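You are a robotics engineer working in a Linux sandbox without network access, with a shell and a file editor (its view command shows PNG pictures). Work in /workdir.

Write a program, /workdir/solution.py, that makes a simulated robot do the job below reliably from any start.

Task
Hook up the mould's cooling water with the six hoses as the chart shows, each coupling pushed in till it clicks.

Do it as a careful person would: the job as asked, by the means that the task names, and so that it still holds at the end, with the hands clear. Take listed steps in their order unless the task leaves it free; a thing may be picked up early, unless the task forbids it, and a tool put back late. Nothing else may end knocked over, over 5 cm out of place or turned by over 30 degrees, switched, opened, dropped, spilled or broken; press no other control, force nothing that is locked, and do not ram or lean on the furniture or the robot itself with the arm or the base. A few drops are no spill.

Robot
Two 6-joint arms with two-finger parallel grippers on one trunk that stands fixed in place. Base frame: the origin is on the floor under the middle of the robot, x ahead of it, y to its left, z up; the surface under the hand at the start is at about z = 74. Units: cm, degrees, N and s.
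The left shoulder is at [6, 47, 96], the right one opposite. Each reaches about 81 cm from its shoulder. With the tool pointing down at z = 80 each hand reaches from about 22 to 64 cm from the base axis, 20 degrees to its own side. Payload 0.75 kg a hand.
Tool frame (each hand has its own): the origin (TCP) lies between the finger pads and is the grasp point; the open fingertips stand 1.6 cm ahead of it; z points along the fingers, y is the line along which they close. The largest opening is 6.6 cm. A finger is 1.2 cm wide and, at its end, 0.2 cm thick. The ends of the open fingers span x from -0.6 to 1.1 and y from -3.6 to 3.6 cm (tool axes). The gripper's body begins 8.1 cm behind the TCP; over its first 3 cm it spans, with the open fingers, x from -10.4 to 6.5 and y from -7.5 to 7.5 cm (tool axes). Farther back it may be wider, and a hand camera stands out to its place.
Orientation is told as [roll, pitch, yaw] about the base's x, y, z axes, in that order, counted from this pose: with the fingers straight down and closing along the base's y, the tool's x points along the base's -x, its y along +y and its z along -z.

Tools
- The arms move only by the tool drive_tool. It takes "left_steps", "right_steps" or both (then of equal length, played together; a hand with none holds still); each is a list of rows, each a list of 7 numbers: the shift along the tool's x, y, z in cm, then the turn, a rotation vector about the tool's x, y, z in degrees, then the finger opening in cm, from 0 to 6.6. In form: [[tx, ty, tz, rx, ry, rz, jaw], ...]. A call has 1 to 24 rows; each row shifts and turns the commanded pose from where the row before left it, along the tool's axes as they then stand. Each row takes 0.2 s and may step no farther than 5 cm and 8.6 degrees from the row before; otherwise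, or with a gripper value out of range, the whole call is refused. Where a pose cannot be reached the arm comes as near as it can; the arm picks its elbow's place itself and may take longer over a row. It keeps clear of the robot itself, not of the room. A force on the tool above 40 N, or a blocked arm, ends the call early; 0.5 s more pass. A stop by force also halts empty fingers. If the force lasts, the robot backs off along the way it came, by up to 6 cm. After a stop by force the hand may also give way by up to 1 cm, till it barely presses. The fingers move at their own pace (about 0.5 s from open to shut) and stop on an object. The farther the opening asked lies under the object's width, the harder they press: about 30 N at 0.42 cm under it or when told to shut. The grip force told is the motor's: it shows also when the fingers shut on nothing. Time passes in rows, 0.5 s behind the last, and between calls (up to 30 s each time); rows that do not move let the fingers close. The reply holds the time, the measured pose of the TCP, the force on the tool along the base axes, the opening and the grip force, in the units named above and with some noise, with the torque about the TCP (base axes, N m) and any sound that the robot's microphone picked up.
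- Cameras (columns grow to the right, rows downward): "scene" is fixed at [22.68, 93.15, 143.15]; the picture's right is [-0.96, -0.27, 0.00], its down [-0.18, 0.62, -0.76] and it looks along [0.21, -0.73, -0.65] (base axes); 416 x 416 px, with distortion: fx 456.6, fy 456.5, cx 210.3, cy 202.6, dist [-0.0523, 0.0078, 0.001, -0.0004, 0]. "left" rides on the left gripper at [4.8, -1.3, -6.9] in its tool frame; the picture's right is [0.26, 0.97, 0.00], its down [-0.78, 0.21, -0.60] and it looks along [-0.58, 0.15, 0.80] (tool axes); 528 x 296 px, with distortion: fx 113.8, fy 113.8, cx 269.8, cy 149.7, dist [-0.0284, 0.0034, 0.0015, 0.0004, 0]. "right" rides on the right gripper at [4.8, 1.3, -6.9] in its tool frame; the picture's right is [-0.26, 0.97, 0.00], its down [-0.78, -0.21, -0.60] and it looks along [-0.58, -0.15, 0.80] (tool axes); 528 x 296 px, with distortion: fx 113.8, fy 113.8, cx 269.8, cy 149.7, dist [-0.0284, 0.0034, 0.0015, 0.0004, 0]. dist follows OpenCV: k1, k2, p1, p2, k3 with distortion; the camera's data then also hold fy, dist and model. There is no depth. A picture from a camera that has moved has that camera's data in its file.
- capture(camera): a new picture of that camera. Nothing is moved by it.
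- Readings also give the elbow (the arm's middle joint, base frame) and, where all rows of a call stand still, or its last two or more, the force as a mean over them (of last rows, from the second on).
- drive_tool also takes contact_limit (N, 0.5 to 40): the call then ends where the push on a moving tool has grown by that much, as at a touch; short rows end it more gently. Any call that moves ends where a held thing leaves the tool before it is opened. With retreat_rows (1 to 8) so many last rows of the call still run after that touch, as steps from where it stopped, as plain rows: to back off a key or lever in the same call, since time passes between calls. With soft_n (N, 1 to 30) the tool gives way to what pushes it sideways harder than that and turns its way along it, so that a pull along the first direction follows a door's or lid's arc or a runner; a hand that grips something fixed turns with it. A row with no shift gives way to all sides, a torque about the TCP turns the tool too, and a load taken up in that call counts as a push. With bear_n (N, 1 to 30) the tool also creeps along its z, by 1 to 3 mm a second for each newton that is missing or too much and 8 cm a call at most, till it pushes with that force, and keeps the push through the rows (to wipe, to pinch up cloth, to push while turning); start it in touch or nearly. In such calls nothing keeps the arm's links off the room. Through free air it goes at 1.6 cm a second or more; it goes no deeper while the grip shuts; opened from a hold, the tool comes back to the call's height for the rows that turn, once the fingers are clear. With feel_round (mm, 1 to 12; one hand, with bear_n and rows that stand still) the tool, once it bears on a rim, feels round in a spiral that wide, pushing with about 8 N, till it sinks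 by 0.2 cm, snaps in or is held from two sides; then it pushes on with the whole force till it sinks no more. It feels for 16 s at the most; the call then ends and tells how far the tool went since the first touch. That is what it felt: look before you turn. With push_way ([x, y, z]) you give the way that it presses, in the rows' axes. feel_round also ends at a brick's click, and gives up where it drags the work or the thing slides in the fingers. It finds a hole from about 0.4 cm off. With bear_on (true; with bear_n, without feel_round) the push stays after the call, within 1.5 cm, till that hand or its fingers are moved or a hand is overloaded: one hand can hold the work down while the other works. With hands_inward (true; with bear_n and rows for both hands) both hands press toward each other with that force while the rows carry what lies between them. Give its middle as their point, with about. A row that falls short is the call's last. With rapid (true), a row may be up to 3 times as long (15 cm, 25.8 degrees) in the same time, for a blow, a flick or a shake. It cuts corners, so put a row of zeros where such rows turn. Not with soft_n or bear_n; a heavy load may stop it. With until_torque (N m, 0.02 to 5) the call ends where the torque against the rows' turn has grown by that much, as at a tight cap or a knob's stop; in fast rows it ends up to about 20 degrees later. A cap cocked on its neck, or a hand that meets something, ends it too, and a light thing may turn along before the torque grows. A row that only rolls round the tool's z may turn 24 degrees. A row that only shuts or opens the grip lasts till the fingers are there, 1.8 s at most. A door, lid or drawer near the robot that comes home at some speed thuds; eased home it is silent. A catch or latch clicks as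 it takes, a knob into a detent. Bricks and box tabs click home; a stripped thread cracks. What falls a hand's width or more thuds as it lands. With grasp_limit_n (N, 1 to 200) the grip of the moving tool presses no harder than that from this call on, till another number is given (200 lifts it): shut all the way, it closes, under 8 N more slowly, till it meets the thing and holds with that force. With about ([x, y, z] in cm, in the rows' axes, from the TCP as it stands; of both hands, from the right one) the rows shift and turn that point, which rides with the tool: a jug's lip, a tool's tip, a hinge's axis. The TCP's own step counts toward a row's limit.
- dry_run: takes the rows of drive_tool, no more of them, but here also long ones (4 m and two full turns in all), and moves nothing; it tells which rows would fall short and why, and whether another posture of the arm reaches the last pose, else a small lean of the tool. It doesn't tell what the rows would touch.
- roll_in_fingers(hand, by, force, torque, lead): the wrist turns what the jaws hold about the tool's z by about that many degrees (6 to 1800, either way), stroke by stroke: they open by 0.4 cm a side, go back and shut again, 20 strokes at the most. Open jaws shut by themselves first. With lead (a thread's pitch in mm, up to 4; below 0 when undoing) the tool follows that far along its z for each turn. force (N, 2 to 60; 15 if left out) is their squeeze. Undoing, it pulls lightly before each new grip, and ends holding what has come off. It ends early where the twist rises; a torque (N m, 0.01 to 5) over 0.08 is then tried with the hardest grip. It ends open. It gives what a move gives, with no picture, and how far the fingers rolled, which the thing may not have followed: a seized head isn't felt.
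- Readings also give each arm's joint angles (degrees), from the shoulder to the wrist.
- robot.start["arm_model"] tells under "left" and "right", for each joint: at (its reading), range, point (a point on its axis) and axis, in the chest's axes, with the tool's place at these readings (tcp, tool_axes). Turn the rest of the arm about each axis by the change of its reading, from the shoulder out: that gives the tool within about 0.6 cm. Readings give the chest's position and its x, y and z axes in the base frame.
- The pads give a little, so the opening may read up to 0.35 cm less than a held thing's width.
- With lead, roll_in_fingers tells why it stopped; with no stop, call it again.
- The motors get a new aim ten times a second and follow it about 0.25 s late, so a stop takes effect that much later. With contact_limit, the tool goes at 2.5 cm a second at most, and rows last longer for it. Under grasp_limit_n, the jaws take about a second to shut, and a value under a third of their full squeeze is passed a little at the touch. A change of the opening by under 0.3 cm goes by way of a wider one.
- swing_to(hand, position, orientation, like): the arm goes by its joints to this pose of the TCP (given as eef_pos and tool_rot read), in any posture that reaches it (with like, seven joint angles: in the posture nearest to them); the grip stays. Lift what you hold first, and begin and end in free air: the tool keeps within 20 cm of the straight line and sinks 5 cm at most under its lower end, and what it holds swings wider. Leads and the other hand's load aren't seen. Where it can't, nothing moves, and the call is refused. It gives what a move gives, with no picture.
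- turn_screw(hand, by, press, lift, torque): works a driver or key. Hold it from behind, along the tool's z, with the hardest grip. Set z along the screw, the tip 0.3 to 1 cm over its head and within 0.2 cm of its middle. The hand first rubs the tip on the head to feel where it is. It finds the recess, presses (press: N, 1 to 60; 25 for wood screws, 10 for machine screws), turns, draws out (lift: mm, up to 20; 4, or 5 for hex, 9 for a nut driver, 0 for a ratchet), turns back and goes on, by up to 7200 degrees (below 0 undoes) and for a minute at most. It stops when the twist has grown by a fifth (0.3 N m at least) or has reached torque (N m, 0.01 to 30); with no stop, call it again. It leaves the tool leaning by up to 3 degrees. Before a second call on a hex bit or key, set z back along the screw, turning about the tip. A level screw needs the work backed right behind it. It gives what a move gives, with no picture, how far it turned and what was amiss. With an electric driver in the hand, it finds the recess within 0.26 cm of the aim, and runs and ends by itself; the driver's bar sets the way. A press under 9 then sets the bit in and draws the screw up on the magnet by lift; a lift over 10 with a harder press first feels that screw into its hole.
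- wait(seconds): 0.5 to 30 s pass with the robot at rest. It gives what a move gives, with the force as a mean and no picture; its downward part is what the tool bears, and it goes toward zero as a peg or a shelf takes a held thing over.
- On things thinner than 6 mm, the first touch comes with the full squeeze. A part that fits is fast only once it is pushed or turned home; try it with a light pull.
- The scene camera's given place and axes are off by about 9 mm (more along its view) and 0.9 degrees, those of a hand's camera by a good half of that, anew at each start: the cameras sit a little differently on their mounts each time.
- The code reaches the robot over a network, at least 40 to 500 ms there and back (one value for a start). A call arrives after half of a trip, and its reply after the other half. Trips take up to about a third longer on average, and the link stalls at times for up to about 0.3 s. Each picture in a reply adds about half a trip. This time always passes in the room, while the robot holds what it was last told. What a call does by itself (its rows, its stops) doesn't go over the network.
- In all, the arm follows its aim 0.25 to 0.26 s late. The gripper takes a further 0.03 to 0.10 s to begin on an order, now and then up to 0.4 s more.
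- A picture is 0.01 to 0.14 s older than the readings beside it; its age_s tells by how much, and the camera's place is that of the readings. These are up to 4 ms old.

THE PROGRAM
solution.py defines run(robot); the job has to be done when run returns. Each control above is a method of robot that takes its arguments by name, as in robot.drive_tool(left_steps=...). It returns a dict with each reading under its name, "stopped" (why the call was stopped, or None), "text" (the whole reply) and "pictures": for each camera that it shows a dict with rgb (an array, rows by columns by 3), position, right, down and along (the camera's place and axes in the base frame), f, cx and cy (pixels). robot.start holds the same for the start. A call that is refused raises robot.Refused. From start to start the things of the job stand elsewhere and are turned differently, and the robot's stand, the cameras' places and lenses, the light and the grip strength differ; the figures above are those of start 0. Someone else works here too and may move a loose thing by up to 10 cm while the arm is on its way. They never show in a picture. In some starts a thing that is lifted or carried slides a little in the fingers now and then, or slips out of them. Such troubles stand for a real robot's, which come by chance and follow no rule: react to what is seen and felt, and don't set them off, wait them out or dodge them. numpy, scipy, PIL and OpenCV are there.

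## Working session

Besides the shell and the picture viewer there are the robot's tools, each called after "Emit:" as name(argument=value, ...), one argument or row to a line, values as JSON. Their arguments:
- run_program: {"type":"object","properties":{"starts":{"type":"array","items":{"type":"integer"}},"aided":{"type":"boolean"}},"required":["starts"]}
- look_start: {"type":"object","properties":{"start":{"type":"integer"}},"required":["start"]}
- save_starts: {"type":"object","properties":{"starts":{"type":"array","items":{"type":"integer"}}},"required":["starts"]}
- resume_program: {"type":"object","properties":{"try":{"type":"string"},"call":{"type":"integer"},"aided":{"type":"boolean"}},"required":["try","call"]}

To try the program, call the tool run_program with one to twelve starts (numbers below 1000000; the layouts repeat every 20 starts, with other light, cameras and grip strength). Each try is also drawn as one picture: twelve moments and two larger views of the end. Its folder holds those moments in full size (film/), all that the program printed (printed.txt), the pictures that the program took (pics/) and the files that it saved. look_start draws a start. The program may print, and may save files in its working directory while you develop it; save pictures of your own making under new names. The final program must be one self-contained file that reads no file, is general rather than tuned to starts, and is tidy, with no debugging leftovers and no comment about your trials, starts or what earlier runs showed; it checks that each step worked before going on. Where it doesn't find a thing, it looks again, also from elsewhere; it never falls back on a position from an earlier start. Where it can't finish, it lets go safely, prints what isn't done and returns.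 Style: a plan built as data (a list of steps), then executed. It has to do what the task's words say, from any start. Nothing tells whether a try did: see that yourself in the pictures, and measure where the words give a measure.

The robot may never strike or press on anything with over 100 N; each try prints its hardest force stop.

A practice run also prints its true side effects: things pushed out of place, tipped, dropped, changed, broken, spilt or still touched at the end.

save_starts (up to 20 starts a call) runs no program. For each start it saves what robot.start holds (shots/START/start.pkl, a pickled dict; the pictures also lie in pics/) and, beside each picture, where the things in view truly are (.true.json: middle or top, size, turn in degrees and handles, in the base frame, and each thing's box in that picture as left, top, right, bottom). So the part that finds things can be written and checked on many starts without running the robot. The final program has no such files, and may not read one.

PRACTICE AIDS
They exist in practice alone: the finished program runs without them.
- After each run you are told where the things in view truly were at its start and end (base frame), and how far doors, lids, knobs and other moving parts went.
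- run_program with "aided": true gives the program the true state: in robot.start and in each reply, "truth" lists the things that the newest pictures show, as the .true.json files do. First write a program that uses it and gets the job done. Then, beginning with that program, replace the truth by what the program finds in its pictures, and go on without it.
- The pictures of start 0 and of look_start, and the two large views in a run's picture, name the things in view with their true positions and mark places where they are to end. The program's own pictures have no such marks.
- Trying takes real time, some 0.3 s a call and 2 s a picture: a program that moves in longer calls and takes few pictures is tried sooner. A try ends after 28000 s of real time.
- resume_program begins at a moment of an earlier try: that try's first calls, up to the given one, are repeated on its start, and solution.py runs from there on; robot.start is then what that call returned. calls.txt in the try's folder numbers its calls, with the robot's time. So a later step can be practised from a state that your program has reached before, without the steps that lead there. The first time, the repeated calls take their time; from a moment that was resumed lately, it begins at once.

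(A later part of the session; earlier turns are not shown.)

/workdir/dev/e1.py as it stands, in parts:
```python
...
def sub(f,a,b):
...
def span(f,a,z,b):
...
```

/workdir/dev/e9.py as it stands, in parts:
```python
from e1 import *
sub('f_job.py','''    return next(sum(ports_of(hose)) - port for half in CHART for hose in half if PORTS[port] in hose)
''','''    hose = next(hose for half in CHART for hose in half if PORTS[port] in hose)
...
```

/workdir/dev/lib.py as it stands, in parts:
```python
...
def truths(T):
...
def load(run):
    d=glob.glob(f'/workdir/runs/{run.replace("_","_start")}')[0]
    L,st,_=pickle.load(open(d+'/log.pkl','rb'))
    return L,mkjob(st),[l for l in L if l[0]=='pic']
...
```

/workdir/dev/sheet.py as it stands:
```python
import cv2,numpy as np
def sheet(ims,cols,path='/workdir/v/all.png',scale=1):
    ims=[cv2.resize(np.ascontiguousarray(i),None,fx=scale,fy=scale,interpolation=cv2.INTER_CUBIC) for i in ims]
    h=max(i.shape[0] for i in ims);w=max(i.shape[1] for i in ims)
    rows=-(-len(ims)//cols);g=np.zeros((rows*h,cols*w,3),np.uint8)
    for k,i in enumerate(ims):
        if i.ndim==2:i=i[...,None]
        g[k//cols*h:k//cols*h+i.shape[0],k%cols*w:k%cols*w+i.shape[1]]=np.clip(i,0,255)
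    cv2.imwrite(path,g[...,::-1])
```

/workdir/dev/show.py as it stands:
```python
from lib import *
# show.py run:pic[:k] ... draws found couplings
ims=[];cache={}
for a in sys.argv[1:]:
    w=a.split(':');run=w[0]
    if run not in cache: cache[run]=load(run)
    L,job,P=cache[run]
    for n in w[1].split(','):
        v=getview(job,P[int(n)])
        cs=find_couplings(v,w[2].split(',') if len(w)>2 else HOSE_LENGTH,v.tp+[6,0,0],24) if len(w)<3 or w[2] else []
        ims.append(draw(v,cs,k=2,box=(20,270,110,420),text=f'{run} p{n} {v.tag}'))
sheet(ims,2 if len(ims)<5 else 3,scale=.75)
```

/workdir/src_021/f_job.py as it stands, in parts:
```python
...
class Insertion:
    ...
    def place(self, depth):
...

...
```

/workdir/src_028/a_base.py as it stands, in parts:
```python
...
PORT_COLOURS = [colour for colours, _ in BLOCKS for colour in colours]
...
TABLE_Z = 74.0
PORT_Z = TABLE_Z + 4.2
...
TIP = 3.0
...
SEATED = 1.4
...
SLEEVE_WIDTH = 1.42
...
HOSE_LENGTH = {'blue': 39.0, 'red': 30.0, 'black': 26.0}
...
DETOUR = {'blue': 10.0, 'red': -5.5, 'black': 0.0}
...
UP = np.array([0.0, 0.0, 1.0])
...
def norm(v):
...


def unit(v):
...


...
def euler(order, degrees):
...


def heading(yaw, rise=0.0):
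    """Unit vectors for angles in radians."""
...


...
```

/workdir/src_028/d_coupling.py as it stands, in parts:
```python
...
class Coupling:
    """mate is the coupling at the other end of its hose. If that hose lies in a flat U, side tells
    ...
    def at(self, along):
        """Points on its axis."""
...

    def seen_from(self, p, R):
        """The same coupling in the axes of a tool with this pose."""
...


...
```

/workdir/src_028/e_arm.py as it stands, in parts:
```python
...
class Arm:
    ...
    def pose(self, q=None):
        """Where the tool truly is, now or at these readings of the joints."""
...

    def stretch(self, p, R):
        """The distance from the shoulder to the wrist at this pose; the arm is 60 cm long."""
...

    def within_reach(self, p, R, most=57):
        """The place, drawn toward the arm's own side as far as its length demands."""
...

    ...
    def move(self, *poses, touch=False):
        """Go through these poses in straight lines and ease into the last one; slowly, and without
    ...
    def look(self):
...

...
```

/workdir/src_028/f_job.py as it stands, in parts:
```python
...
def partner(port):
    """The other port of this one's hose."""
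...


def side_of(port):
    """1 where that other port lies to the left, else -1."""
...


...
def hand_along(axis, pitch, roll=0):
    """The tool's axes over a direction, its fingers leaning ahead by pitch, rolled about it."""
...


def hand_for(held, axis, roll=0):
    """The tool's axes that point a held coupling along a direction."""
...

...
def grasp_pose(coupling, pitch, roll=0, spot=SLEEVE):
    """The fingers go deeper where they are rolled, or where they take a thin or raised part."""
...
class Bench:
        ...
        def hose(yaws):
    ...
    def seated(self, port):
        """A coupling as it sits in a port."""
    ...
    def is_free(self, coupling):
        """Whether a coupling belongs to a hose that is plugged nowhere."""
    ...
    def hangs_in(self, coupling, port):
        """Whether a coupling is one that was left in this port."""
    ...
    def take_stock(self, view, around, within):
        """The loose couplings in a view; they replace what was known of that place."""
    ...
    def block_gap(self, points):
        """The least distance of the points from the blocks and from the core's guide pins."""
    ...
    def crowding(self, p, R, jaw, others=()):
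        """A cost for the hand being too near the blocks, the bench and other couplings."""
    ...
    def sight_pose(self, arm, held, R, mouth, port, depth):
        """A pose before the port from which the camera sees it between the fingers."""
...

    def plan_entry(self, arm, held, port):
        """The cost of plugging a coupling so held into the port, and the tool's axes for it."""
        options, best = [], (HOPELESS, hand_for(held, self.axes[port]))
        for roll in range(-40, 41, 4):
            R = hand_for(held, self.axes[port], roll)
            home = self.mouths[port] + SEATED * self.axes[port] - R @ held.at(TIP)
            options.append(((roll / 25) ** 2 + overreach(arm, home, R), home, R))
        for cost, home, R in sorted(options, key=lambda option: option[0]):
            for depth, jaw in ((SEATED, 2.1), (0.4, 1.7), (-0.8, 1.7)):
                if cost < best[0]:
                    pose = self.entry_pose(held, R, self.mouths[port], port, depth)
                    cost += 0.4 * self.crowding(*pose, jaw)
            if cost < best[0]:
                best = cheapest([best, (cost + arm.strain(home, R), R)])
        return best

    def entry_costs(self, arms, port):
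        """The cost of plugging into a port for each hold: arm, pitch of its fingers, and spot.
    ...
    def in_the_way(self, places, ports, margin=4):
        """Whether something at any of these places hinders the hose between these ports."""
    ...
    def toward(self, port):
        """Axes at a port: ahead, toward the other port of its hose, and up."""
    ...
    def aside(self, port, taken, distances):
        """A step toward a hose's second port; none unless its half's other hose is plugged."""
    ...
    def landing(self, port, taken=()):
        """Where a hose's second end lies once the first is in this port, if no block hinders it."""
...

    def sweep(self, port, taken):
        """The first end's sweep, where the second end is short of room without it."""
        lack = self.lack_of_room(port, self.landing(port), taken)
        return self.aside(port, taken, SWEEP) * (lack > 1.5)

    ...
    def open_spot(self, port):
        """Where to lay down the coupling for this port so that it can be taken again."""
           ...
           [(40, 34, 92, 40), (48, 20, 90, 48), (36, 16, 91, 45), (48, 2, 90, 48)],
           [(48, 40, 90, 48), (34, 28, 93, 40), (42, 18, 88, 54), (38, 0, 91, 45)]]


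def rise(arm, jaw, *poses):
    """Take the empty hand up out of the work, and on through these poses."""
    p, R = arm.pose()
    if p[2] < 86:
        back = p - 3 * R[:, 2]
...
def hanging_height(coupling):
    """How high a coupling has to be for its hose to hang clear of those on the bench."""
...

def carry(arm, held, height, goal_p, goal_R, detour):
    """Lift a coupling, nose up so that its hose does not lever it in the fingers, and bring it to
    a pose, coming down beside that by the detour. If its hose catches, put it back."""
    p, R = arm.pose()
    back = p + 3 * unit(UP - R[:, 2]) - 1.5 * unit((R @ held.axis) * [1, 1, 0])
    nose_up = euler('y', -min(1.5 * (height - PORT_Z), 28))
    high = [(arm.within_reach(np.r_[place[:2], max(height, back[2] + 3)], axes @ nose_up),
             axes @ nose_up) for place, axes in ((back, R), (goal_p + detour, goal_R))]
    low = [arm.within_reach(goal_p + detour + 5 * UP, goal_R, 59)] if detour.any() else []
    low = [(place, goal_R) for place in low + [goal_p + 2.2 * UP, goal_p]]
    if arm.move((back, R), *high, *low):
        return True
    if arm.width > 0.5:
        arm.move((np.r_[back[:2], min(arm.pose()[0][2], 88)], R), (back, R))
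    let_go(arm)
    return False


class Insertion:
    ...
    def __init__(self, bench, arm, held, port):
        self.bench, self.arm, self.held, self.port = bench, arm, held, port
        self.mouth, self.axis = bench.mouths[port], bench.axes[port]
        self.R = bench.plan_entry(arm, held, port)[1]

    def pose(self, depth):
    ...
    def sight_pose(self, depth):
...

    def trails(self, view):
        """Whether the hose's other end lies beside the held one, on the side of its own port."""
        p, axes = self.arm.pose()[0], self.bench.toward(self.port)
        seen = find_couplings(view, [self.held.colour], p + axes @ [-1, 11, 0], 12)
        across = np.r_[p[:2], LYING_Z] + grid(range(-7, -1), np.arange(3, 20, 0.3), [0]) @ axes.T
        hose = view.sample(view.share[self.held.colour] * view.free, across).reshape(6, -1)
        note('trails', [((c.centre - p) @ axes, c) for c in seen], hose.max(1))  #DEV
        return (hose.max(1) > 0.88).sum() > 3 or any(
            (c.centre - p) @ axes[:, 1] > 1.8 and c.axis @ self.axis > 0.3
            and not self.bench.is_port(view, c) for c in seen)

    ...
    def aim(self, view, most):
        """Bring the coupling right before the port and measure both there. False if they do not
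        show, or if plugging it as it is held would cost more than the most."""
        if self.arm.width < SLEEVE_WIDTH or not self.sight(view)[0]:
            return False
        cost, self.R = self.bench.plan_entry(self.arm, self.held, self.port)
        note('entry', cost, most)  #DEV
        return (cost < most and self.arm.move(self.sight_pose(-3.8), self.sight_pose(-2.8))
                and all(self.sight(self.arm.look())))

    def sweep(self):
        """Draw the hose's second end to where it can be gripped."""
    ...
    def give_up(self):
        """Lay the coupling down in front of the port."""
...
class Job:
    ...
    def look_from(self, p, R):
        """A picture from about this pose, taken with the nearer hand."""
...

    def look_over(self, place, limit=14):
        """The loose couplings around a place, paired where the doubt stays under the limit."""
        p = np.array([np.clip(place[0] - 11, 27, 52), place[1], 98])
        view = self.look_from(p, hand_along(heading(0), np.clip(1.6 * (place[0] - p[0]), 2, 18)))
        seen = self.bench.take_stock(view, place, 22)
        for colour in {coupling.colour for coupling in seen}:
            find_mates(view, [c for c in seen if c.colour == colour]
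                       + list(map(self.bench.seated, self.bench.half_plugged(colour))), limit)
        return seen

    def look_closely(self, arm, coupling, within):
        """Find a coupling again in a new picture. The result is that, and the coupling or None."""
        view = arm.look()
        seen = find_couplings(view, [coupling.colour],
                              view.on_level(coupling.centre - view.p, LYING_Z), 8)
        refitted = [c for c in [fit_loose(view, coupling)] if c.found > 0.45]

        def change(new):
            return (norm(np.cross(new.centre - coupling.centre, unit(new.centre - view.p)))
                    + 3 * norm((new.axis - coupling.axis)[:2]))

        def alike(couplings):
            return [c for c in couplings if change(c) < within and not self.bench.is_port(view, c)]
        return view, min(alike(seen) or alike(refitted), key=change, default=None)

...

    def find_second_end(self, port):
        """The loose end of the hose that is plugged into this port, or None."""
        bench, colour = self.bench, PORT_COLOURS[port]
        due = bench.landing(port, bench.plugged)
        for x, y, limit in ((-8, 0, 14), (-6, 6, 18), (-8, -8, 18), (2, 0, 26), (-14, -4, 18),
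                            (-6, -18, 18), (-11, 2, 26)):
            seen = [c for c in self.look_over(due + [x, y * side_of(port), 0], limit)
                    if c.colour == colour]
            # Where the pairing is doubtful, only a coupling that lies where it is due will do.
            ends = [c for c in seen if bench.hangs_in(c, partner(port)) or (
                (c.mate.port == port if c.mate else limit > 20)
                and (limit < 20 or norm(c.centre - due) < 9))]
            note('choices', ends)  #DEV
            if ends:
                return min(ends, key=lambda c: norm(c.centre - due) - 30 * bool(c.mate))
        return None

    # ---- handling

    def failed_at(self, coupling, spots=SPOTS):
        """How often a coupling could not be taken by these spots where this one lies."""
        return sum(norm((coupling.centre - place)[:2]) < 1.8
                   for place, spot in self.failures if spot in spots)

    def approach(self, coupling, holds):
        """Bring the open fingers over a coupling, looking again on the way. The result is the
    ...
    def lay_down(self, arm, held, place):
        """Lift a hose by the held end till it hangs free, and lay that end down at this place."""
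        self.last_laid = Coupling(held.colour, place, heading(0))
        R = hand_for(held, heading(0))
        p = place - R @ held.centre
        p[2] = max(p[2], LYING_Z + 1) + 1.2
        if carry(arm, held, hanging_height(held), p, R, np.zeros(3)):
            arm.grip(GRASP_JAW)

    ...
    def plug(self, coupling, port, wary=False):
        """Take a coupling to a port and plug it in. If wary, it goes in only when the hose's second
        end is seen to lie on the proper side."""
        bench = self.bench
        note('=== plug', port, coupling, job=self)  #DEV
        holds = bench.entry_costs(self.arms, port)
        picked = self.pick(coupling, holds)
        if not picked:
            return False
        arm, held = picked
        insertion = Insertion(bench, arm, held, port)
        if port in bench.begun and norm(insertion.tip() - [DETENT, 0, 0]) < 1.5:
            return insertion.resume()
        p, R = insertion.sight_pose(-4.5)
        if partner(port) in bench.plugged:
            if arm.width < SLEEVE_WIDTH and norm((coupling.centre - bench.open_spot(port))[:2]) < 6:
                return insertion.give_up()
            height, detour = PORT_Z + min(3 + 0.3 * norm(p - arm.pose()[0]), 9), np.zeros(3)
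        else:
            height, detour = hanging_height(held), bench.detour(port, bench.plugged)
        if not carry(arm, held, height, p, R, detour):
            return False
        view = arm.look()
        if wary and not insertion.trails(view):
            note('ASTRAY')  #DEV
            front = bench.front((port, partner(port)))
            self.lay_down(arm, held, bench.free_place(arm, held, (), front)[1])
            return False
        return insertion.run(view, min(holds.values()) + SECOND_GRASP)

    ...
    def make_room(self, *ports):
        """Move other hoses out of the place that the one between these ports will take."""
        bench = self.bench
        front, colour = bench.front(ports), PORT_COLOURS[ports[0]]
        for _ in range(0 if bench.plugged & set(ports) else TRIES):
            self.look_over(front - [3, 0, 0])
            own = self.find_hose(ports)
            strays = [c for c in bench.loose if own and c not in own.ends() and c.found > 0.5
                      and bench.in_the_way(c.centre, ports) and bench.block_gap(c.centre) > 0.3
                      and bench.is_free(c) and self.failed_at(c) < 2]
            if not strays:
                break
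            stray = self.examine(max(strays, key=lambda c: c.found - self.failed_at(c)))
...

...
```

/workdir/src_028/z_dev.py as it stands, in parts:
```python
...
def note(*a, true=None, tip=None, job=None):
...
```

```bash
cd /workdir/dev && for r in 018_2 020_22 022_42 023_62 024_102 026_122; do python3 sum.py $r | grep -E '##|>(2|3|4|5) ' | cut -c1-170 | head -12; cat ../runs/${r/_/_start}/printed.txt | tail -1; done; cat > ent2.py <<'E'
from lib import *
L,job,P=load(sys.argv[1]);b=job.bench
print(b.mouths[2:6],np.degrees(np.arctan2(b.axes[2:6,1],b.axes[2:6,0])))
for port,pl in eval(sys.argv[2]):
    b.plugged=set(pl)
    C=b.entry_costs(job.arms,port)
    for arm in job.arms:
        best=sorted((c,p,s) for (a,p,s),c in C.items() if a is arm)[:3]
        out=''
        for c,p,s in best:
            cp=b.seated(port);held=cp.seen_from(*grasp_pose(cp,p,0,s));R=b.plan_entry(arm,held,port)[1]
            roll=np.degrees(np.arcsin(R[2,1]));home=b.mouths[port]+SEATED*b.axes[port]-R@held.at(TIP)
            out+=f' | c{c:.1f} p{p} s{s} roll{roll:.0f} st{arm.stretch(home,R):.1f} cr{b.crowding(home,R,2.1):.1f}'
        print(port,pl,arm.side,out)
E
python3 ent2.py 030_162 "[(3,()),(3,(4,)),(3,(2,)),(3,(2,4)),(2,()),(2,(3,)),(4,()),(4,(5,)),(4,(3,5)),(5,()),(5,(4,))]"
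```

```text
## 018_2
123 c80 p20 L1 >5 r k0.1 p15 h12 h13 P23@1.4!
161 c106 p25 L1 >2 l k3.6 p20 r-30 h20 h19 P23@1.5!
206 c135 p30 L1 >4 r k1.0 p30 r6 h27 h28 P19@1.2!
250 c163 p35 L1 >3 r k6.4 p30 r20 s-2.65 w0.00 FAIL
267 c174 p38 L1 >3 r k8.6 p25 r20 s-4.00 down[0.11, 0.02, 0.37] w0.00 FAIL
285 c186 p41 L1 >3 r k6.4 p30 r20 s-2.65 w0.00 FAIL
302 c197 p44 L1 >3 l k9.1 p20 r-30 s-2.65 NO-near(p46) FAIL
Not connected: OUT 1, RETURN 2
## 020_22
121 c59 p19 L1 >4 r k0.9 p30 r6 h28 h29 P25@1.4!
164 c88 p24 L1 >3 l k4.4 p25 r-28 h26 E2.59 h26 P23@1.4!
220 c123 p32 L3 >5 r k0.1 p15 h14 h14 P23@1.3!
261 c152 p37 L1 >2 r k2.8 p35 h34 h34 P19@1.1 RG1.1 P25@1.4 PULL -1.79 [ 9.8  6.6 -4. ] w1.1 TIP [60.08  3.23 77.14] y16 FAIL
320 c198 p46 L1 >2 r k5.2 p35 h34 E3.77 h33 P7@0.6 Xc216<stopped in row 1 (right hand): for> P14@0.8 RG1.1 P26@1.3 Xc232<stopped in row 1 (right hand): for> P26@1.3 PULL 
382 c241 p53 L1 >2 r k5.5 p35 h34?0.60 E3.68 h34?0.63 P23@1.2! RESYNC [ 2.14  1.01 -2.67 -1.93  1.65  1.99] L 0
Not connected: cavity outer LOOP, cavity inner LOOP, SUPPLY 2, RETURN 2, OUT 2, IN 2, core inner LOOP, core outer LOOP
## 022_42
112 c45 p16 L2 >4 r k0.9 p30 r6 t8 h29 h30?0.60 P25@1.6!
156 c72 p21 L1 >3 l k3.7 p25 r-28 h25 E2.53 h25 P23@1.5!
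246 c118 p30 L1 >5 r k2.7 p25 r20 t9 h18 h17 P25@1.4!
298 c148 p35 L1 >2 l k9.7 p25 r-36 down[-0.24, -0.39, 0.72] w0.00 FAIL
329 c163 p39 L2 >2 l k10.1 p25 r-28 down[-0.21, -0.29, 0.69] w0.85 FAIL
358 c179 p44 L2 >2 r k9.4 p25 s-7.00 down[0.32, 0.19, 1.13] w0.00 FAIL
383 c191 p47 L1 >2 r k10.1 p15 s-7.00 down[0.2, 0.04, 0.55] w0.77 FAIL
885 c493 p126 L1 >2 r k3.9 p35 s-1.20 down[0.27, 0.21, 0.85] w0.00 FAIL
904 c504 p129 L1 >2 r k4.5 p35 s-1.20 down[0.23, 0.16, 0.69] h23 E21.27 FAIL
930 c518 p133 L1 >2 r k3.0 p35 r6 s-1.20 down[0.16, 0.16, 0.73] w0.00 FAIL
949 c529 p136 L1 >2 r k3.7 p35 r6 s-1.20 down[0.12, 0.16, 0.37] h26?0.60 E7.56 FAIL
Not connected: IN 1, IN 2
## 023_62
96 c51 p20 L1 >5 r k0.1 p15 t10 h17 h17 P19@1.1!
137 c77 p25 L1 >2 l k5.9 p20 r-28 h17 E2.08 h18 P25@1.5!
189 c107 p30 L2 >4 r k0.9 p30 r6 t4 h30 h30 P23@1.1!
232 c135 p35 L1 >3 r k9.4 p25 r6 s-7.00 w0.80 FAIL Xc147<['heard: thud']>
257 c149 p39 L1 >3 r k11.1 p30 r6 s-7.00 w0.78 FAIL
282 c163 p43 L1 >3 r k9.5 p30 r6 s-7.00 w0.80 FAIL
307 c177 p47 L1 >3 r k10.1 p30 r6 s-7.00 w0.82 FAIL Xc189<['heard: thud']>
819 c501 p121 L1 >3 r k9.5 p30 r6 s-7.00 w0.80 FAIL Xc514<['heard: thud']>
846 c516 p125 L1 >3 r k10.2 p30 r6 s-7.00 down[-0.14, 0.49, 0.19] w0.80 FAIL
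870 c530 p129 L1 >3 r k10.9 p25 r6 s-7.00 down[0.06, 0.33, 0.29] w0.79 FAIL
895 c544 p133 L1 >3 r k11.0 p30 r6 s-7.00 w0.80 FAIL EMPTY 3 EMPTY 3 L 0
Not connected: OUT 1
## 024_102
104 c47 p17 L2 >4 r k0.9 p30 r6 t9 h30 h30 P23@1.3!
147 c74 p22 L1 >3 r k4.3 p35 r20 s-1.20 h25?0.64 E19.64 FAIL
174 c88 p26 L1 >3 r k4.5 p35 r20 s-1.20 h14,?0.47 E25.00 FAIL
202 c103 p30 L1 >3 r k4.4 p35 r20 s-1.20 w1.11 FAIL
229 c117 p34 L1 >3 r k4.4 p35 r20 s-1.20 h23,?0.68 E24.43 FAIL
378 c191 p54 L1 >5 r k3.1 p15 r6 t13 h17 h16 P19@1.4!
434 c220 p59 L1 >2 l k2.5 p20 r-20 h21 E2.06 h21 P23@1.4!
930 c520 p119 L1 >3 r k12.7 p25 r6 s-7.00 down[0.13, 0.27, 0.81] w1.29 FAIL
974 c542 p126 L4 >3 r k12.2 p25 r6 s-7.00 down[0.22, 0.3, 0.82] w1.29 FAIL
998 c556 p130 L1 >3 r k13.6 p30 r6 s-7.00 down[0.21, 0.42, 0.77] w0.00 FAIL
1018 c567 p133 L1 >3 r k5.5 p35 r20 s-1.20 k8.6 p35 r20 s-1.20 w1.09 FAIL EMPTY 3 EMPTY 3 L 0
Not connected: OUT 1
## 026_122
114 c47 p17 L2 >4 r k0.9 p30 r6 t8 h30 h31 P23@1.3!
165 c74 p22 L1 >3 l k4.3 p25 r-28 h26 E5.53 h27 P23@1.4!
319 c139 p36 L1 >5 r RESYNC [-57.57 -93.27  99.71   8.99  -3.2  -58.37] k0.1 p15 down[-11.66, -2.42, 20.87] w0.00 FAIL RESYNC [ 2.19 -0.29 -1.2  -1.51  1.2   2.67] RESYNC
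386 c165 p44 L2 >5 r k0.9 p15 t13 h13 h13 P23@1.4!
444 c194 p49 L1 >2 l k3.2 p25 r-28 h25 h25 P23@1.4!
All six hoses are connected.
[[ 60.86   3.2   78.2 ]
 [ 62.2   -0.78  78.2 ]
 [ 58.22  -8.95  78.2 ]
 [ 58.22 -13.15  78.2 ]] [18.69 18.69  0.05  0.05]
3 () left  | c6.4 p25 s-1.2 roll-40 st57.8 cr0.0 | c6.7 p30 s-0.7 roll-40 st57.8 cr0.0 | c6.8 p25 s-0.7 roll-40 st58.0 cr0.0
3 () right  | c10.7 p35 s-0.7 roll8 st59.0 cr5.5 | c17.5 p35 s0.1 roll16 st58.9 cr10.4 | c22.5 p30 s-0.7 roll20 st59.0 cr14.1
3 (4,) left  | c6.4 p25 s-1.2 roll-40 st57.8 cr0.0 | c6.7 p30 s-0.7 roll-40 st57.8 cr0.0 | c6.8 p25 s-0.7 roll-40 st58.0 cr0.0
3 (4,) right  | c10.7 p35 s-0.7 roll8 st59.0 cr5.5 | c17.5 p35 s0.1 roll16 st58.9 cr10.4 | c22.5 p30 s-0.7 roll20 st59.0 cr14.1
3 (2,) left  | c11.5 p25 s-1.2 roll-36 st58.7 cr7.9 | c12.5 p35 s-0.7 roll-36 st58.5 cr8.9 | c12.6 p30 s-0.7 roll-36 st58.6 cr9.1
3 (2,) right  | c10.7 p35 s-0.7 roll8 st59.0 cr5.5 | c17.5 p35 s0.1 roll16 st58.9 cr10.4 | c22.5 p30 s-0.7 roll20 st59.0 cr14.1
3 (2, 4) left  | c11.5 p25 s-1.2 roll-36 st58.7 cr7.9 | c12.5 p35 s-0.7 roll-36 st58.5 cr8.9 | c12.6 p30 s-0.7 roll-36 st58.6 cr9.1
3 (2, 4) right  | c10.7 p35 s-0.7 roll8 st59.0 cr5.5 | c17.5 p35 s0.1 roll16 st58.9 cr10.4 | c22.5 p30 s-0.7 roll20 st59.0 cr14.1
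2 () left  | c2.4 p25 s-1.2 roll-36 st54.9 cr0.0 | c2.6 p30 s-0.7 roll-36 st54.9 cr0.0 | c2.6 p25 s-0.7 roll-36 st55.2 cr0.0
2 () right  | c6.1 p35 s-0.7 roll28 st58.5 cr0.0 | c9.9 p35 s0.1 roll28 st59.2 cr0.0 | c16.6 p30 s-0.7 roll28 st59.7 cr0.0
2 (3,) left  | c2.4 p25 s-1.2 roll-36 st54.9 cr0.0 | c2.6 p30 s-0.7 roll-36 st54.9 cr0.0 | c2.6 p25 s-0.7 roll-36 st55.2 cr0.0
2 (3,) right  | c7.0 p35 s-0.7 roll24 st58.9 cr1.6 | c12.8 p35 s0.1 roll28 st59.2 cr5.9 | c17.8 p30 s-0.7 roll28 st59.7 cr3.1
4 () left  | c11.5 p35 s-0.7 roll-40 st59.3 cr0.0 | c17.8 p30 s-0.7 roll-40 st59.7 cr0.0 | c18.0 p35 s0.1 roll-40 st59.8 cr0.0
4 () right  | c0.0 p35 s-0.7 roll-0 st54.0 cr0.0 | c0.0 p35 s0.1 roll-0 st54.6 cr0.0 | c0.0 p30 s-0.7 roll0 st55.1 cr0.0
4 (5,) left  | c11.5 p35 s-0.7 roll-40 st59.3 cr0.0 | c17.8 p30 s-0.7 roll-40 st59.7 cr0.0 | c18.0 p35 s0.1 roll-40 st59.8 cr0.0
4 (5,) right  | c0.0 p35 s-0.7 roll-0 st54.0 cr0.0 | c0.0 p35 s0.1 roll-0 st54.6 cr0.0 | c0.0 p30 s-0.7 roll0 st55.1 cr0.0
4 (3, 5) left  | c11.5 p35 s-0.7 roll-40 st59.3 cr0.0 | c17.8 p30 s-0.7 roll-40 st59.7 cr0.0 | c18.0 p35 s0.1 roll-40 st59.8 cr0.0
4 (3, 5) right  | c0.0 p35 s-0.7 roll-0 st54.0 cr0.0 | c0.0 p35 s0.1 roll-0 st54.6 cr0.0 | c0.0 p30 s-0.7 roll0 st55.1 cr0.0
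5 () left  | c25.0 p-20 s-1.2 roll0 st82.7 cr10.6 | c25.0 p-20 s-0.7 roll0 st83.0 cr12.3 | c25.0 p-20 s0.1 roll0 st83.6 cr20.0
5 () right  | c0.0 p20 s-1.2 roll0 st54.5 cr0.0 | c0.0 p20 s-0.7 roll0 st54.9 cr0.0 | c0.0 p25 s-1.2 roll0 st53.1 cr0.0
5 (4,) left  | c25.0 p-20 s-1.2 roll0 st82.7 cr10.6 | c25.0 p-20 s-0.7 roll0 st83.0 cr12.3 | c25.0 p-20 s0.1 roll0 st83.6 cr20.0
5 (4,) right  | c0.0 p20 s-1.2 roll0 st54.5 cr0.0 | c0.0 p20 s-0.7 roll0 st54.9 cr0.0 | c0.0 p25 s-1.2 roll0 st53.1 cr0.0
```

```bash
cd /workdir/dev && grep -E ' p(4[5-9]|5[0-2]) ' ../runs/030_start202/notes.txt | grep -E 'doubt|choices|trails|===' | grep -v -E 'doubt \[(d|a)' | cut -c1-480; python3 show.py 030_202:45,48,49,50,51,52:blue
```

```text
348 c159 p45 doubt [u(43.29 12.51 74.77 y13 r0 f0.60), u(42.70 2.49 76.94 y3 r-3 f0.54), u(39.67 11.24 79.77 y74 r-2 f0.46)] [[84.47  2.95 12.93] [ 2.95 84.46 19.25] [12.93 19.25 33.36]] [[-0.11  2.96  4.19] [-2.99  0.04 -3.25] [-4.22  1.04 -4.63]]
348 c159 p45 choices [u(43.29 12.51 74.77 y13 r0 f0.60), u(42.70 2.49 76.94 y3 r-3 f0.54), u(39.67 11.24 79.77 y74 r-2 f0.46), u(49.75 -25.80 74.77 y-36 r0 f0.60), u(53.74 -19.95 74.77 y-36 r0 f0.62)] u(42.70 2.49 76.94 y3 r-3 f0.54) u(43.29 12.51 74.77 y13 r0 f0.60) 1
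348 c159 p45 === plug 5 u(42.70 2.49 76.94 y3 r-3 f0.54)
377 c171 p48 trails [(array([ 1.3 ,  8.2 , -4.17]), u(50.73 -3.52 75.20 y0 r-8 f0.80))] [0. 0. 0. 1. 1. 1.]
407 c189 p50 choices []
416 c192 p51 choices []
426 c195 p52 doubt [u(49.65 -17.70 79.09 y-35 r-0 f0.48), u(56.62 -13.22 78.20 y0 r0 f1.00)] [[18.97  3.96] [ 3.96 84.46]] [[ 3.26  3.83] [-3.81  0.04]]
426 c195 p52 choices [u(49.65 -17.70 79.09 y-35 r-0 f0.48)]
426 c195 p52 === plug 2 u(49.65 -17.70 79.09 y-35 r-0 f0.48)
```

View /workdir/v/all.png

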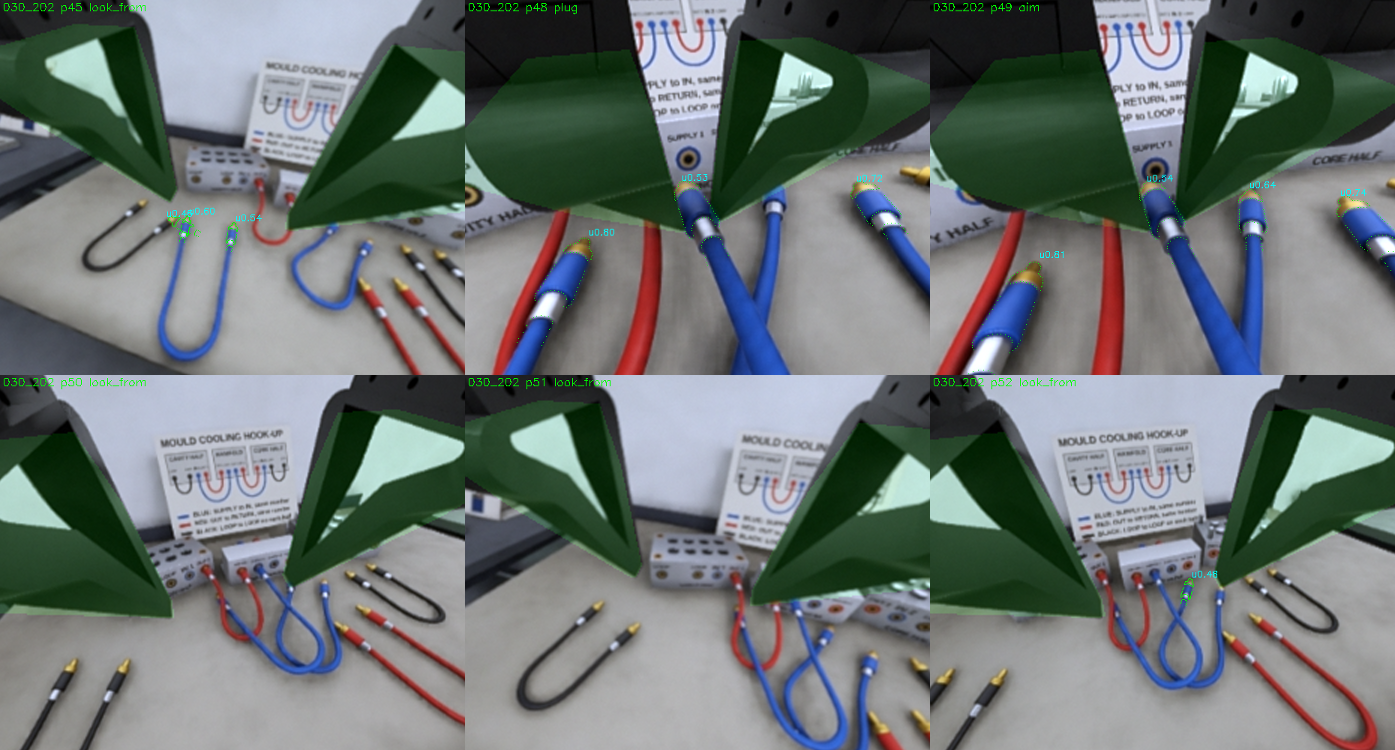

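```bash
cd /workdir/dev && cat drag.py | head -40; cat > tr.py <<'E'
from lib import *
L,job,P=load(sys.argv[1]);a,z=int(sys.argv[2]),int(sys.argv[3]);n=-1
for l in L:
    if l[0]=='pic': n+=1
    if a<=n<=z and l[0]=='move':
        arm=job.arms[l[1]=='right'];p,R=arm.pose(l[4]);T=l[5].get('truth') or []
        s=f'p{n} {l[6]:8s} {l[1][0]} {p} '
        for t in T:
            c=np.array(t['centre'])
            if norm(c[:2]-[48,-4])<13: s+=f" {t['name'][:4]}{np.round(c,1)}"+(f"y{t['yaw']+90:.0f} t{t.get('tilt',90):.0f}" if 'yaw' in t and t['name']=='hose coupling' else '')
        print(s)
E
python3 tr.py 030_202 47 49 | cut -c1-330 | awk 'NR<12 || NR%3==0'
```

```text
from lib import *
import re
# drag.py run port : free end (before mouth, aside) during the plugging of the first end
def drag(run,ports,verbose=True):
    L,job,P=load(run);b=job.bench;port=None;n=0;res=[]
    for l in L:
        if l[0]=='note' and l[1].startswith('==='):
            if port is not None and rows: res.append((port,r0,r1,rows))
            w=l[1].split();port=int(w[2]) if w[1]=='plug' and int(w[2]) in ports else None;rows=[];r0=r1=None;on=False
        if l[0]=='state' and port is not None:
            other={0:1,1:0,2:5,5:2,3:4,4:3,7:8,8:7,6:9,9:6,10:11,11:10}[port]
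            if other in l[2]['plugged']: port=None
        if l[0]=='move' and port is not None:
            arm=job.arms[l[1]=='right'];p,R=arm.pose(l[4]);roll=np.degrees(np.arcsin(R[2,1]))
            T=truths(l[5].get('truth') or [])
            if l[6]=='grip' and r0 is None: r0=roll;old=[t[0] for t in T];continue
            if l[6]=='press': r1=roll
            if r0 is None or not T: continue
            F=frame_along(b.axes[port])*[1,np.sign(port-other),1]
            if norm(p-b.mouths[port])<11 and p[2]<82: on=True
            if not on: continue
            new=[t for t in T if min(norm(np.array(old)-t[0]))>1.5 and norm(t[0]-b.mouths[port])<22]
            if len(new)<2: continue
            h=min(new,key=lambda t:norm(t[0]-(b.mouths[port]-4*b.axes[port])));f=min((t for t in new if t is not h),key=lambda t:norm(t[0]-h[0]-F@[-1,7,-3]))
            rows.append((l[6][0],((h[0]-b.mouths[port])@F),(f[0]-b.mouths[port])@F))
    for port,r0,r1,rows in res:
        if r1 is None: continue
        z=rows[-1][1];s=f'{run} {port} roll {r0:.0f}>{r1:.0f}';last=None
        for k,h,f in rows if verbose else rows[:1]+rows[-1:]:
            cur=np.r_[h[:2]-z[:2],f[:2]-z[:2]]
            if last is None or norm(cur-last)>.7: s+=' %s(%.1f %.1f|%.1f %.1f)'%(k,*cur);last=cur
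        print(s)
if __name__=='__main__':
    for run in sys.argv[2:]: drag(run,[int(x) for x in sys.argv[1].split(',')],len(sys.argv)<9)
p47 move     r [43.72  1.81 77.54]  red [49.  -4.6 77.2] hose[60.4 -0.9 78.1]y14 t91 hose[56.4 -8.7 78.2]y2 t90 hose[44.5  3.  74.9]y4 t90
p47 move     r [43.67  2.24 77.71]  red [49.  -4.6 77.2] hose[60.4 -0.9 78.1]y14 t91 hose[56.4 -8.7 78.2]y2 t90 hose[44.5  3.  74.9]y4 t90
p47 move     r [43.81  2.41 76.31]  red [49.  -4.6 77.2] hose[60.4 -0.9 78.1]y14 t91 hose[56.4 -8.7 78.2]y2 t90 hose[44.5  3.  74.9]y4 t90
p47 grip     r [43.92  2.3  76.29]  red [49.  -4.6 77.2] hose[60.4 -0.9 78.1]y14 t91 hose[56.4 -8.7 78.2]y2 t90 hose[44.6  3.1 74.9]y4 t90
p47 move     r [49.52 -5.07 82.26]  red [49.1 -4.7 76.6] hose[60.4 -0.9 78.1]y14 t92 hose[56.4 -8.7 78.2]y1 t90 blue[38.4 -2.5 78.1] hose[49.9 -3.4 75.1]y-15 t82 hose[50.2 -4.7 80.8]y1 t90
p47 move     r [ 49.44 -11.72  79.37]  red [49.2 -4.9 76.4] hose[60.4 -0.9 78.1]y14 t92 hose[56.4 -8.7 78.2]y1 t90 blue[38.4 -7.3 76.1] hose[50.4 -3.2 75. ]y0 t85 hose[ 50.2 -11.3  77.9]y1 t90
p48 move     r [ 51.37 -12.05  79.69]  red [49.2 -4.8 76.4] hose[60.4 -0.9 78.1]y14 t92 hose[56.4 -8.7 78.2]y1 t90 blue[39.5 -8.4 76.4] hose[50.6 -3.1 75.1]y4 t84 hose[ 52.2 -11.6  78.3]y1 t91
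p49 move     r [52.74 -9.47 84.02]  red [49.1 -4.6 76.8] hose[60.4 -0.9 78.1]y14 t92 hose[56.4 -8.7 78.2]y1 t90 blue[41.  -7.1 79.3] hose[52.  -2.8 75.2]y11 t81 hose[53.5 -9.  82.6]y1 t91
p49 move     r [ 52.11 -13.16  79.75]  red [49.2 -4.8 76.4] hose[60.4 -0.9 78.1]y14 t92 hose[56.4 -8.7 78.2]y1 t90 blue[40.7 -8.6 76.5] hose[52.3 -3.  75.1]y7 t84 hose[ 52.9 -12.7  78.3]y1 t91
p49 move     r [ 52.49 -13.34  79.51]  red [49.2 -4.9 76.4] hose[60.4 -0.9 78.1]y14 t92 hose[56.4 -8.7 78.2]y1 t90 blue[41.  -8.9 76.4] hose[52.3 -3.  75.1]y7 t84 hose[ 53.3 -12.9  78.1]y1 t91
p49 move     r [ 52.96 -13.36  79.65]  red [49.2 -4.9 76.4] hose[60.4 -0.9 78.1]y14 t92 hose[56.4 -8.7 78.2]y1 t90 blue[41.2 -9.1 76.5] hose[52.3 -3.  75. ]y8 t85 hose[ 53.8 -12.9  78.2]y1 t91
p49 move     r [ 53.35 -13.33  79.58]  red [49.2 -4.9 76.4] hose[60.4 -0.9 78.1]y14 t92 hose[56.4 -8.7 78.2]y1 t90 blue[41.4 -9.2 76.5] hose[52.4 -3.  75. ]y8 t85 hose[ 54.1 -12.9  78.2]y1 t91
p49 press    r [ 54.8  -13.3   79.53]  red [49.2 -4.9 76.4] hose[60.4 -0.9 78.1]y14 t92 hose[56.4 -8.7 78.2]y1 t90 blue[42.4 -9.7 76.6] hose[52.5 -2.8 75. ]y10 t86 hose[ 55.6 -12.9  78.1]y0 t92
p49 press    r [ 55.66 -13.25  79.71]  red [49.2 -4.8 76.5] hose[60.4 -0.9 78.1]y14 t92 hose[56.4 -8.7 78.2]y1 t90 blue[43.1 -9.8 77.1] hose[53.  -2.5 75.1]y14 t84 hose[ 56.4 -12.9  78.2]y0 t89
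p49 move     r [ 54.27 -13.39  87.21]  red [49.2 -4.8 76.4] hose[60.4 -0.9 78.1]y14 t92 hose[56.4 -8.7 78.2]y1 t90 blue[43.1 -9.9 77. ] hose[53.  -2.5 75. ]y14 t85 hose[ 56.4 -12.9  78.2]y1 t89
```

```bash
cd /workdir/dev && cat > twist.py <<'E'
from lib import *
import re
rows=[]
for d in sorted(glob.glob('../runs/02[4678]_start*')+glob.glob('../runs/03*_start*')):
    run=d.split('/')[-1].replace('start','')
    if not os.path.exists(d+'/log.pkl'): continue
    L,job,P=load(run);b=job.bench;port=None
    for l in L:
        if l[0]=='note' and l[1].startswith('==='):
            w=l[1].split();port=int(w[2]) if w[1]=='plug' else None;r0=None;rec=None
        if l[0]=='state' and port is not None:
            pl=l[2]['plugged']
            if partner(port) in pl: port=None
        if l[0]=='move' and port is not None:
            arm=job.arms[l[1]=='right'];p,R=arm.pose(l[4]);roll=np.degrees(np.arcsin(R[2,1]))
            T=truths(l[5].get('truth') or [])
            if l[6]=='grip' and r0 is None: r0=roll;old=[t[0] for t in T];continue
            if r0 is None or not T or l[6]!='press' or not old: continue
            new=[t for t in T if min(norm(np.array(old)-t[0]))>1.5 and 3<norm(t[0]-b.seated(port).centre)<22 and t[0][2]<77.5]
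            if not new: continue
            F=b.toward(port);f=min(new,key=lambda t:norm(t[0]-b.landing(port)))
            if rec is None: rec=[];rows.append(rec)
            rec[:]=[PORT_COLOURS[port],bool(b.aside(port,pl,DETOUR).any()),bool(b.sweep(port,pl).any()),side_of(port)*(roll-r0),*((f[0]-b.mouths[port])@F),run,port]
for key,g in itertools.groupby(sorted(rows),key=lambda r:r[:3]):
    print(key,' '.join('%.0f:%.1f'%(r[3],r[5])+(f'({r[7]},{r[8]})' if key[0]=='blue' and key[1] else '') for r in g))
E
timeout 550 python3 twist.py
```

```text
['black', False, False] -20:7.8 -20:8.0 -20:8.1 -20:7.9 -19:7.9 -12:8.6 -8:8.6 -8:8.2 -8:8.5 -8:8.4 -7:7.9 -4:8.1 -4:8.3 -3:8.8 -1:8.7 -0:7.8 -0:8.2 -0:8.3 -0:8.6 0:6.9 0:8.7 0:8.4 0:8.4 0:8.2 0:8.6 0:8.6 0:8.4 0:7.4 0:8.3 0:7.5 0:8.5 0:8.5 0:7.8 0:8.3 0:7.4 1:8.4 1:8.5 1:8.8 1:8.7 1:8.0 1:8.5 1:8.1 1:7.5 7:8.0 12:8.1
['blue', False, False] -16:9.2 -16:9.8 -16:11.1 -15:10.9 -12:10.4 -12:9.2 -12:11.4 -12:11.1 -12:10.8 -11:11.0 -11:9.8 -8:10.7 -8:11.8 -8:9.7 -8:10.3 -8:11.0 -8:9.9 -8:11.0 -4:12.5 -4:10.5 -3:11.3 -3:11.8 -2:10.6 -2:10.9 -0:13.1 -0:13.6 -0:13.1 -0:13.0 -0:13.3 -0:12.0 -0:12.9 -0:12.2 -0:11.0 -0:12.8 0:11.0 0:11.6 0:13.0 0:11.0 0:11.2 0:10.9 0:11.9 0:10.9 0:11.8 0:10.5 0:9.6 1:12.7 1:11.3 1:11.2 1:10.5 1:12.1 3:12.8 3:14.1 4:14.1 4:11.6 4:14.1 4:14.2 4:12.9 6:13.5 15:13.7 20:13.1 20:13.5 20:13.2 28:11.0
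['blue', True, False] -7:13.2(024_113,6) -7:12.9(028_153,6) -6:16.3(024_102,5) 0:12.8(028_159,6) 1:13.1(024_119,6)
['blue', True, True] -24:13.6(026_107,5) -23:11.0(028_157,5) -23:12.0(024_117,5) -20:11.9(027_137,5) -15:12.3(024_109,5) -12:10.7(030_202,5) -12:10.7(030_162,5) -12:13.5(026_108,6) -7:12.8(026_115,5) -6:12.9(028_142,5) -0:15.1(024_119,5) 0:13.1(026_110,6) 0:12.3(024_104,6) 1:11.8(024_116,6) 1:12.0(026_136,6) 2:11.9(026_107,6) 4:13.9(024_100,6) 4:14.6(026_122,5)
['red', False, False] -24:7.9 -13:9.3 -12:8.0 -12:8.1 -11:7.9 -6:10.0 -6:10.1 -6:9.8 -6:9.9 -4:8.8 -4:9.0 -4:8.5 -0:9.4 -0:8.2 -0:9.8 -0:8.2 -0:9.8 0:8.2 0:8.0 0:10.6 0:8.2 0:8.6 1:8.6 7:9.7
['red', True, False] -28:7.8 -28:9.1 -8:7.8 -4:5.8 -4:6.6 -4:8.5 -4:8.2 -0:9.4 -0:7.6 -0:8.5 0:8.7 0:7.5 0:6.2 1:6.3 3:8.0 4:8.7 6:6.6 12:6.3 20:8.8
['red', True, True] -28:5.7 -28:5.7 -28:7.4 -28:4.8 -24:5.8 -24:5.1 -23:7.1 -4:6.7 -4:6.8 -4:6.7 -4:7.7 -4:6.1 -3:7.4 -3:7.1 -3:7.2 -1:7.0 -1:6.5 -0:7.6 -0:8.3 -0:6.7 -0:6.5 -0:6.8 -0:8.8 -0:6.5 0:6.7 0:6.4 0:6.3 0:7.1 0:5.8 0:6.3 1:7.7 1:7.0 1:6.6 1:7.9 1:6.8 1:6.4 1:8.1 1:6.3 4:8.0 6:7.0 7:6.2 11:7.7 12:6.2 24:7.9 28:5.6
```

```bash
cd /workdir/dev && cat > e10.py <<'E'
from e1 import *
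f='f_job.py'
sub(f,'''    def plan_entry(self, arm, held, port):
        """The cost of plugging a coupling so held into the port, and the tool's axes for it."""
''','''    def plan_entry(self, arm, held, port, lean=0):
        """The cost of plugging a coupling so held into the port, and the tool's axes for it. lean
        is the roll of the hand that would suit best."""
''')
sub(f,"options.append(((roll / 25) ** 2 + overreach","options.append((((roll - lean) / 25) ** 2 + overreach")
sub(f,'''    def sweep(self, port, taken):
''','''    def lean(self, port, R):
        """The roll of the hand, which has taken a first end with the axes R, that swings the second
        end wide where that has to come down beyond the half's other hose."""
        side, outward = side_of(port), self.toward(port)[:, 1]
        if partner(port) in self.plugged or self.aside(port, self.plugged, DETOUR) @ outward <= 0:
            return 0
        return side * np.clip(side * np.degrees(np.arcsin(R[2, 1])) + 10, 1, 30)

    def sweep(self, port, taken):
''')
span(f,'def carry(','    if arm.width > 0.5:\n        arm.move((np.r_[back','''def carry(arm, held, height, goal, detour=None):
    """Lift a coupling, nose up so that its hose does not lever it in the fingers, and bring it to
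    the goal, coming down over the detour if there is one. If its hose catches, put it back."""
    p, R = arm.pose()
    back = p + 3 * unit(UP - R[:, 2]) - 1.5 * unit((R @ held.axis) * [1, 1, 0])
    nose_up = euler('y', -min(1.5 * (height - PORT_Z), 28))
    way = [(arm.within_reach(np.r_[place[:2], max(height, back[2] + 3)], axes @ nose_up),
            axes @ nose_up) for place, axes in ((back, R), detour or goal)]
    if detour:
        way.append((arm.within_reach(detour[0] + 5 * UP, detour[1], 59), detour[1]))
    if arm.move((back, R), *way, (goal[0] + 2.2 * UP, goal[1]), goal):
        return True
''')
sub(f,'''        self.R = bench.plan_entry(arm, held, port)[1]
''','''        self.lean = bench.lean(port, arm.pose()[1])
        self.R = bench.plan_entry(arm, held, port, self.lean)[1]
''')
sub(f,"self.bench.plan_entry(self.arm, self.held, self.port)","self.bench.plan_entry(self.arm, self.held, self.port, self.lean)")
sub(f,"hanging_height(held), p, R, np.zeros(3)):","hanging_height(held), (p, R)):")
sub(f,'''    def trails(self, view):
''','''    def bring(self):
        """Carry the coupling to the port: a second end low, a first one with its hose hanging."""
        arm, held, (p, R) = self.arm, self.held, self.sight_pose(-4.5)
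        if partner(self.port) in self.bench.plugged:
            return carry(arm, held, PORT_Z + min(3 + 0.3 * norm(p - arm.pose()[0]), 9), (p, R))
        aside = self.bench.detour(self.port, self.bench.plugged)
        detour = p + aside, hand_for(held, R @ held.axis, self.lean) if self.lean else R
        return carry(arm, held, hanging_height(held), (p, R), detour if aside.any() else None)

    def trails(self, view):
''')
span(f,'        p, R = insertion.sight_pose(-4.5)\n','        view = arm.look()\n        if wary','''        if (partner(port) in bench.plugged and arm.width < SLEEVE_WIDTH
                and norm((coupling.centre - bench.open_spot(port))[:2]) < 6):
            return insertion.give_up()
        if not insertion.bring():
            return False
''')
span(f,'    def look_over(','        seen = self.bench.take_stock(view, place, 22)','''    def look_over(self, place, limit=14, height=24):
        """The loose couplings around a place, paired where the doubt stays under the limit."""
        p = np.array([np.clip(place[0] - 11 * height / 24, 27, 52), place[1], TABLE_Z + height])
        view = self.look_from(p, hand_along(heading(0), np.clip(1.6 * (place[0] - p[0]), 2, 18)))
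''')
span(f,'    def find_second_end(','    # ---- handling','''    def find_second_end(self, port):
        """The loose end of the hose that is plugged into this port, or None. A coupling that lies
        far from where it is due counts only if it is surely paired and no look finds a nearer one.
        """
        bench, colour, far = self.bench, PORT_COLOURS[port], [None]
        due = bench.landing(port, bench.plugged)
        for x, y, limit, height in SECOND_LOOKS:
            seen = [c for c in self.look_over(due + [x, y * side_of(port), 0], limit, height)
                    if c.colour == colour]
            ends = [c for c in seen if (c.mate.port == port if c.mate else limit > 20)]
            near = [c for c in seen if bench.hangs_in(c, partner(port))
                    or c in ends and norm(c.centre - due) < 10]
            note('choices', ends, near)  #DEV
            if near:
                return min(near, key=lambda c: norm(c.centre - due) - 30 * bool(c.mate))
            far += ends if limit < 20 else []
        return far[-1]

''')
sub(f,'''           [(48, 40, 90, 48), (34, 28, 93, 40), (42, 18, 88, 54), (38, 0, 91, 45)]]
''','''           [(48, 40, 90, 48), (34, 28, 93, 40), (42, 18, 88, 54), (38, 0, 91, 45)]]
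# Looks for a hose's second end: how far ahead of where it is due and how far beyond, the doubt
# that its pairing may have, and the hand's height over the bench.
SECOND_LOOKS = [(-8, 0, 14, 24), (-6, 6, 18, 24), (-3, -5, 18, 14), (-3, 5, 22, 14),
                (-8, -8, 18, 24), (2, 0, 26, 24), (-14, -4, 18, 24), (-6, -18, 18, 24),
                (-4, -7, 26, 14), (-11, 2, 26, 24)]
''')
sub(f,'''            strays = [c for c in bench.loose if own and c not in own.ends() and c.found > 0.5
                      and bench.in_the_way(c.centre, ports) and bench.block_gap(c.centre) > 0.3
                      and bench.is_free(c) and self.failed_at(c) < 2]
''','''            strays = [c for c in bench.loose if own and c not in own.ends() and c.found > 0.5
                      and bench.in_the_way(c.at(loop * (c.colour == colour)), ports)
                      and bench.block_gap(c.centre) > 0.3
                      and bench.is_free(c) and self.failed_at(c) < 2]
''')
sub(f,'''        """Move other hoses out of the place that the one between these ports will take."""
        bench = self.bench
        front, colour = bench.front(ports), PORT_COLOURS[ports[0]]
''','''        """Move the couplings of other hoses out of the place that the one between these ports will
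        take; of a hose that could be mistaken for it, the loop too."""
        bench = self.bench
        front, colour = bench.front(ports), PORT_COLOURS[ports[0]]
        loop = np.array([0, -HOSE_LENGTH[colour] / 3])
''')
E
python3 e10.py && cat > due.py <<'E'
from lib import *
import re
D=[];extra=[]
for d in sorted(glob.glob('../runs/02[78]_start*')):
    run=d.split('/')[-1].replace('start','')
    L,job,P=load(run);b=job.bench;port=None
    for l in L:
        if l[0]=='note' and l[1].startswith('==='):
            w=l[1].split();port=int(w[2]) if w[1]=='plug' else None
            if port is not None: c=np.array([float(x) for x in re.findall(r'-?\d+\.\d+',l[1])[:3]])
        if l[0]=='state' and port is not None:
            pl=l[2]['plugged']
            if partner(port) in pl: D.append((round(norm(c-b.landing(partner(port),pl)),1),run,port))
            else:
                ports=(port,partner(port));col=PORT_COLOURS[port]
                o=[Coupling(*x) for x in l[2]['loose'] if x[0]==col and x[3]>.5 and norm(x[1]-c)>1]
                n=[x for x in o if b.in_the_way(x.at(np.array([0,-HOSE_LENGTH[col]/3])),ports) and not b.in_the_way(x.centre,ports) and (x.centre-c)@b.toward(port)[:,1]<0]
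                if n: extra.append((run,port))
print(len(D),[(float(a),b,c) for a,b,c in sorted(D)[-14:]]);print(extra)
E
timeout 500 python3 due.py
```

```text
140 [(4.1, '028_142', 11), (4.1, '028_152', 2), (4.2, '028_159', 9), (4.3, '027_136', 3), (4.3, '028_153', 9), (4.3, '028_159', 11), (4.4, '027_111', 5), (4.4, '027_115', 2), (4.4, '027_136', 2), (4.4, '028_153', 2), (4.5, '027_128', 11), (5.0, '028_145', 2), (6.0, '027_111', 11), (6.0, '028_156', 11)]
[('028_141', 6), ('028_142', 5), ('028_142', 5), ('028_142', 5), ('028_145', 5)]
```

```bash
cd /workdir && sed -i 's/norm(c.centre - due) < 10\]/norm(c.centre - due) < 9]/' src/f_job.py && python3 build.py STEPS=6 TRIES=4
```

```text
1904 lines
```

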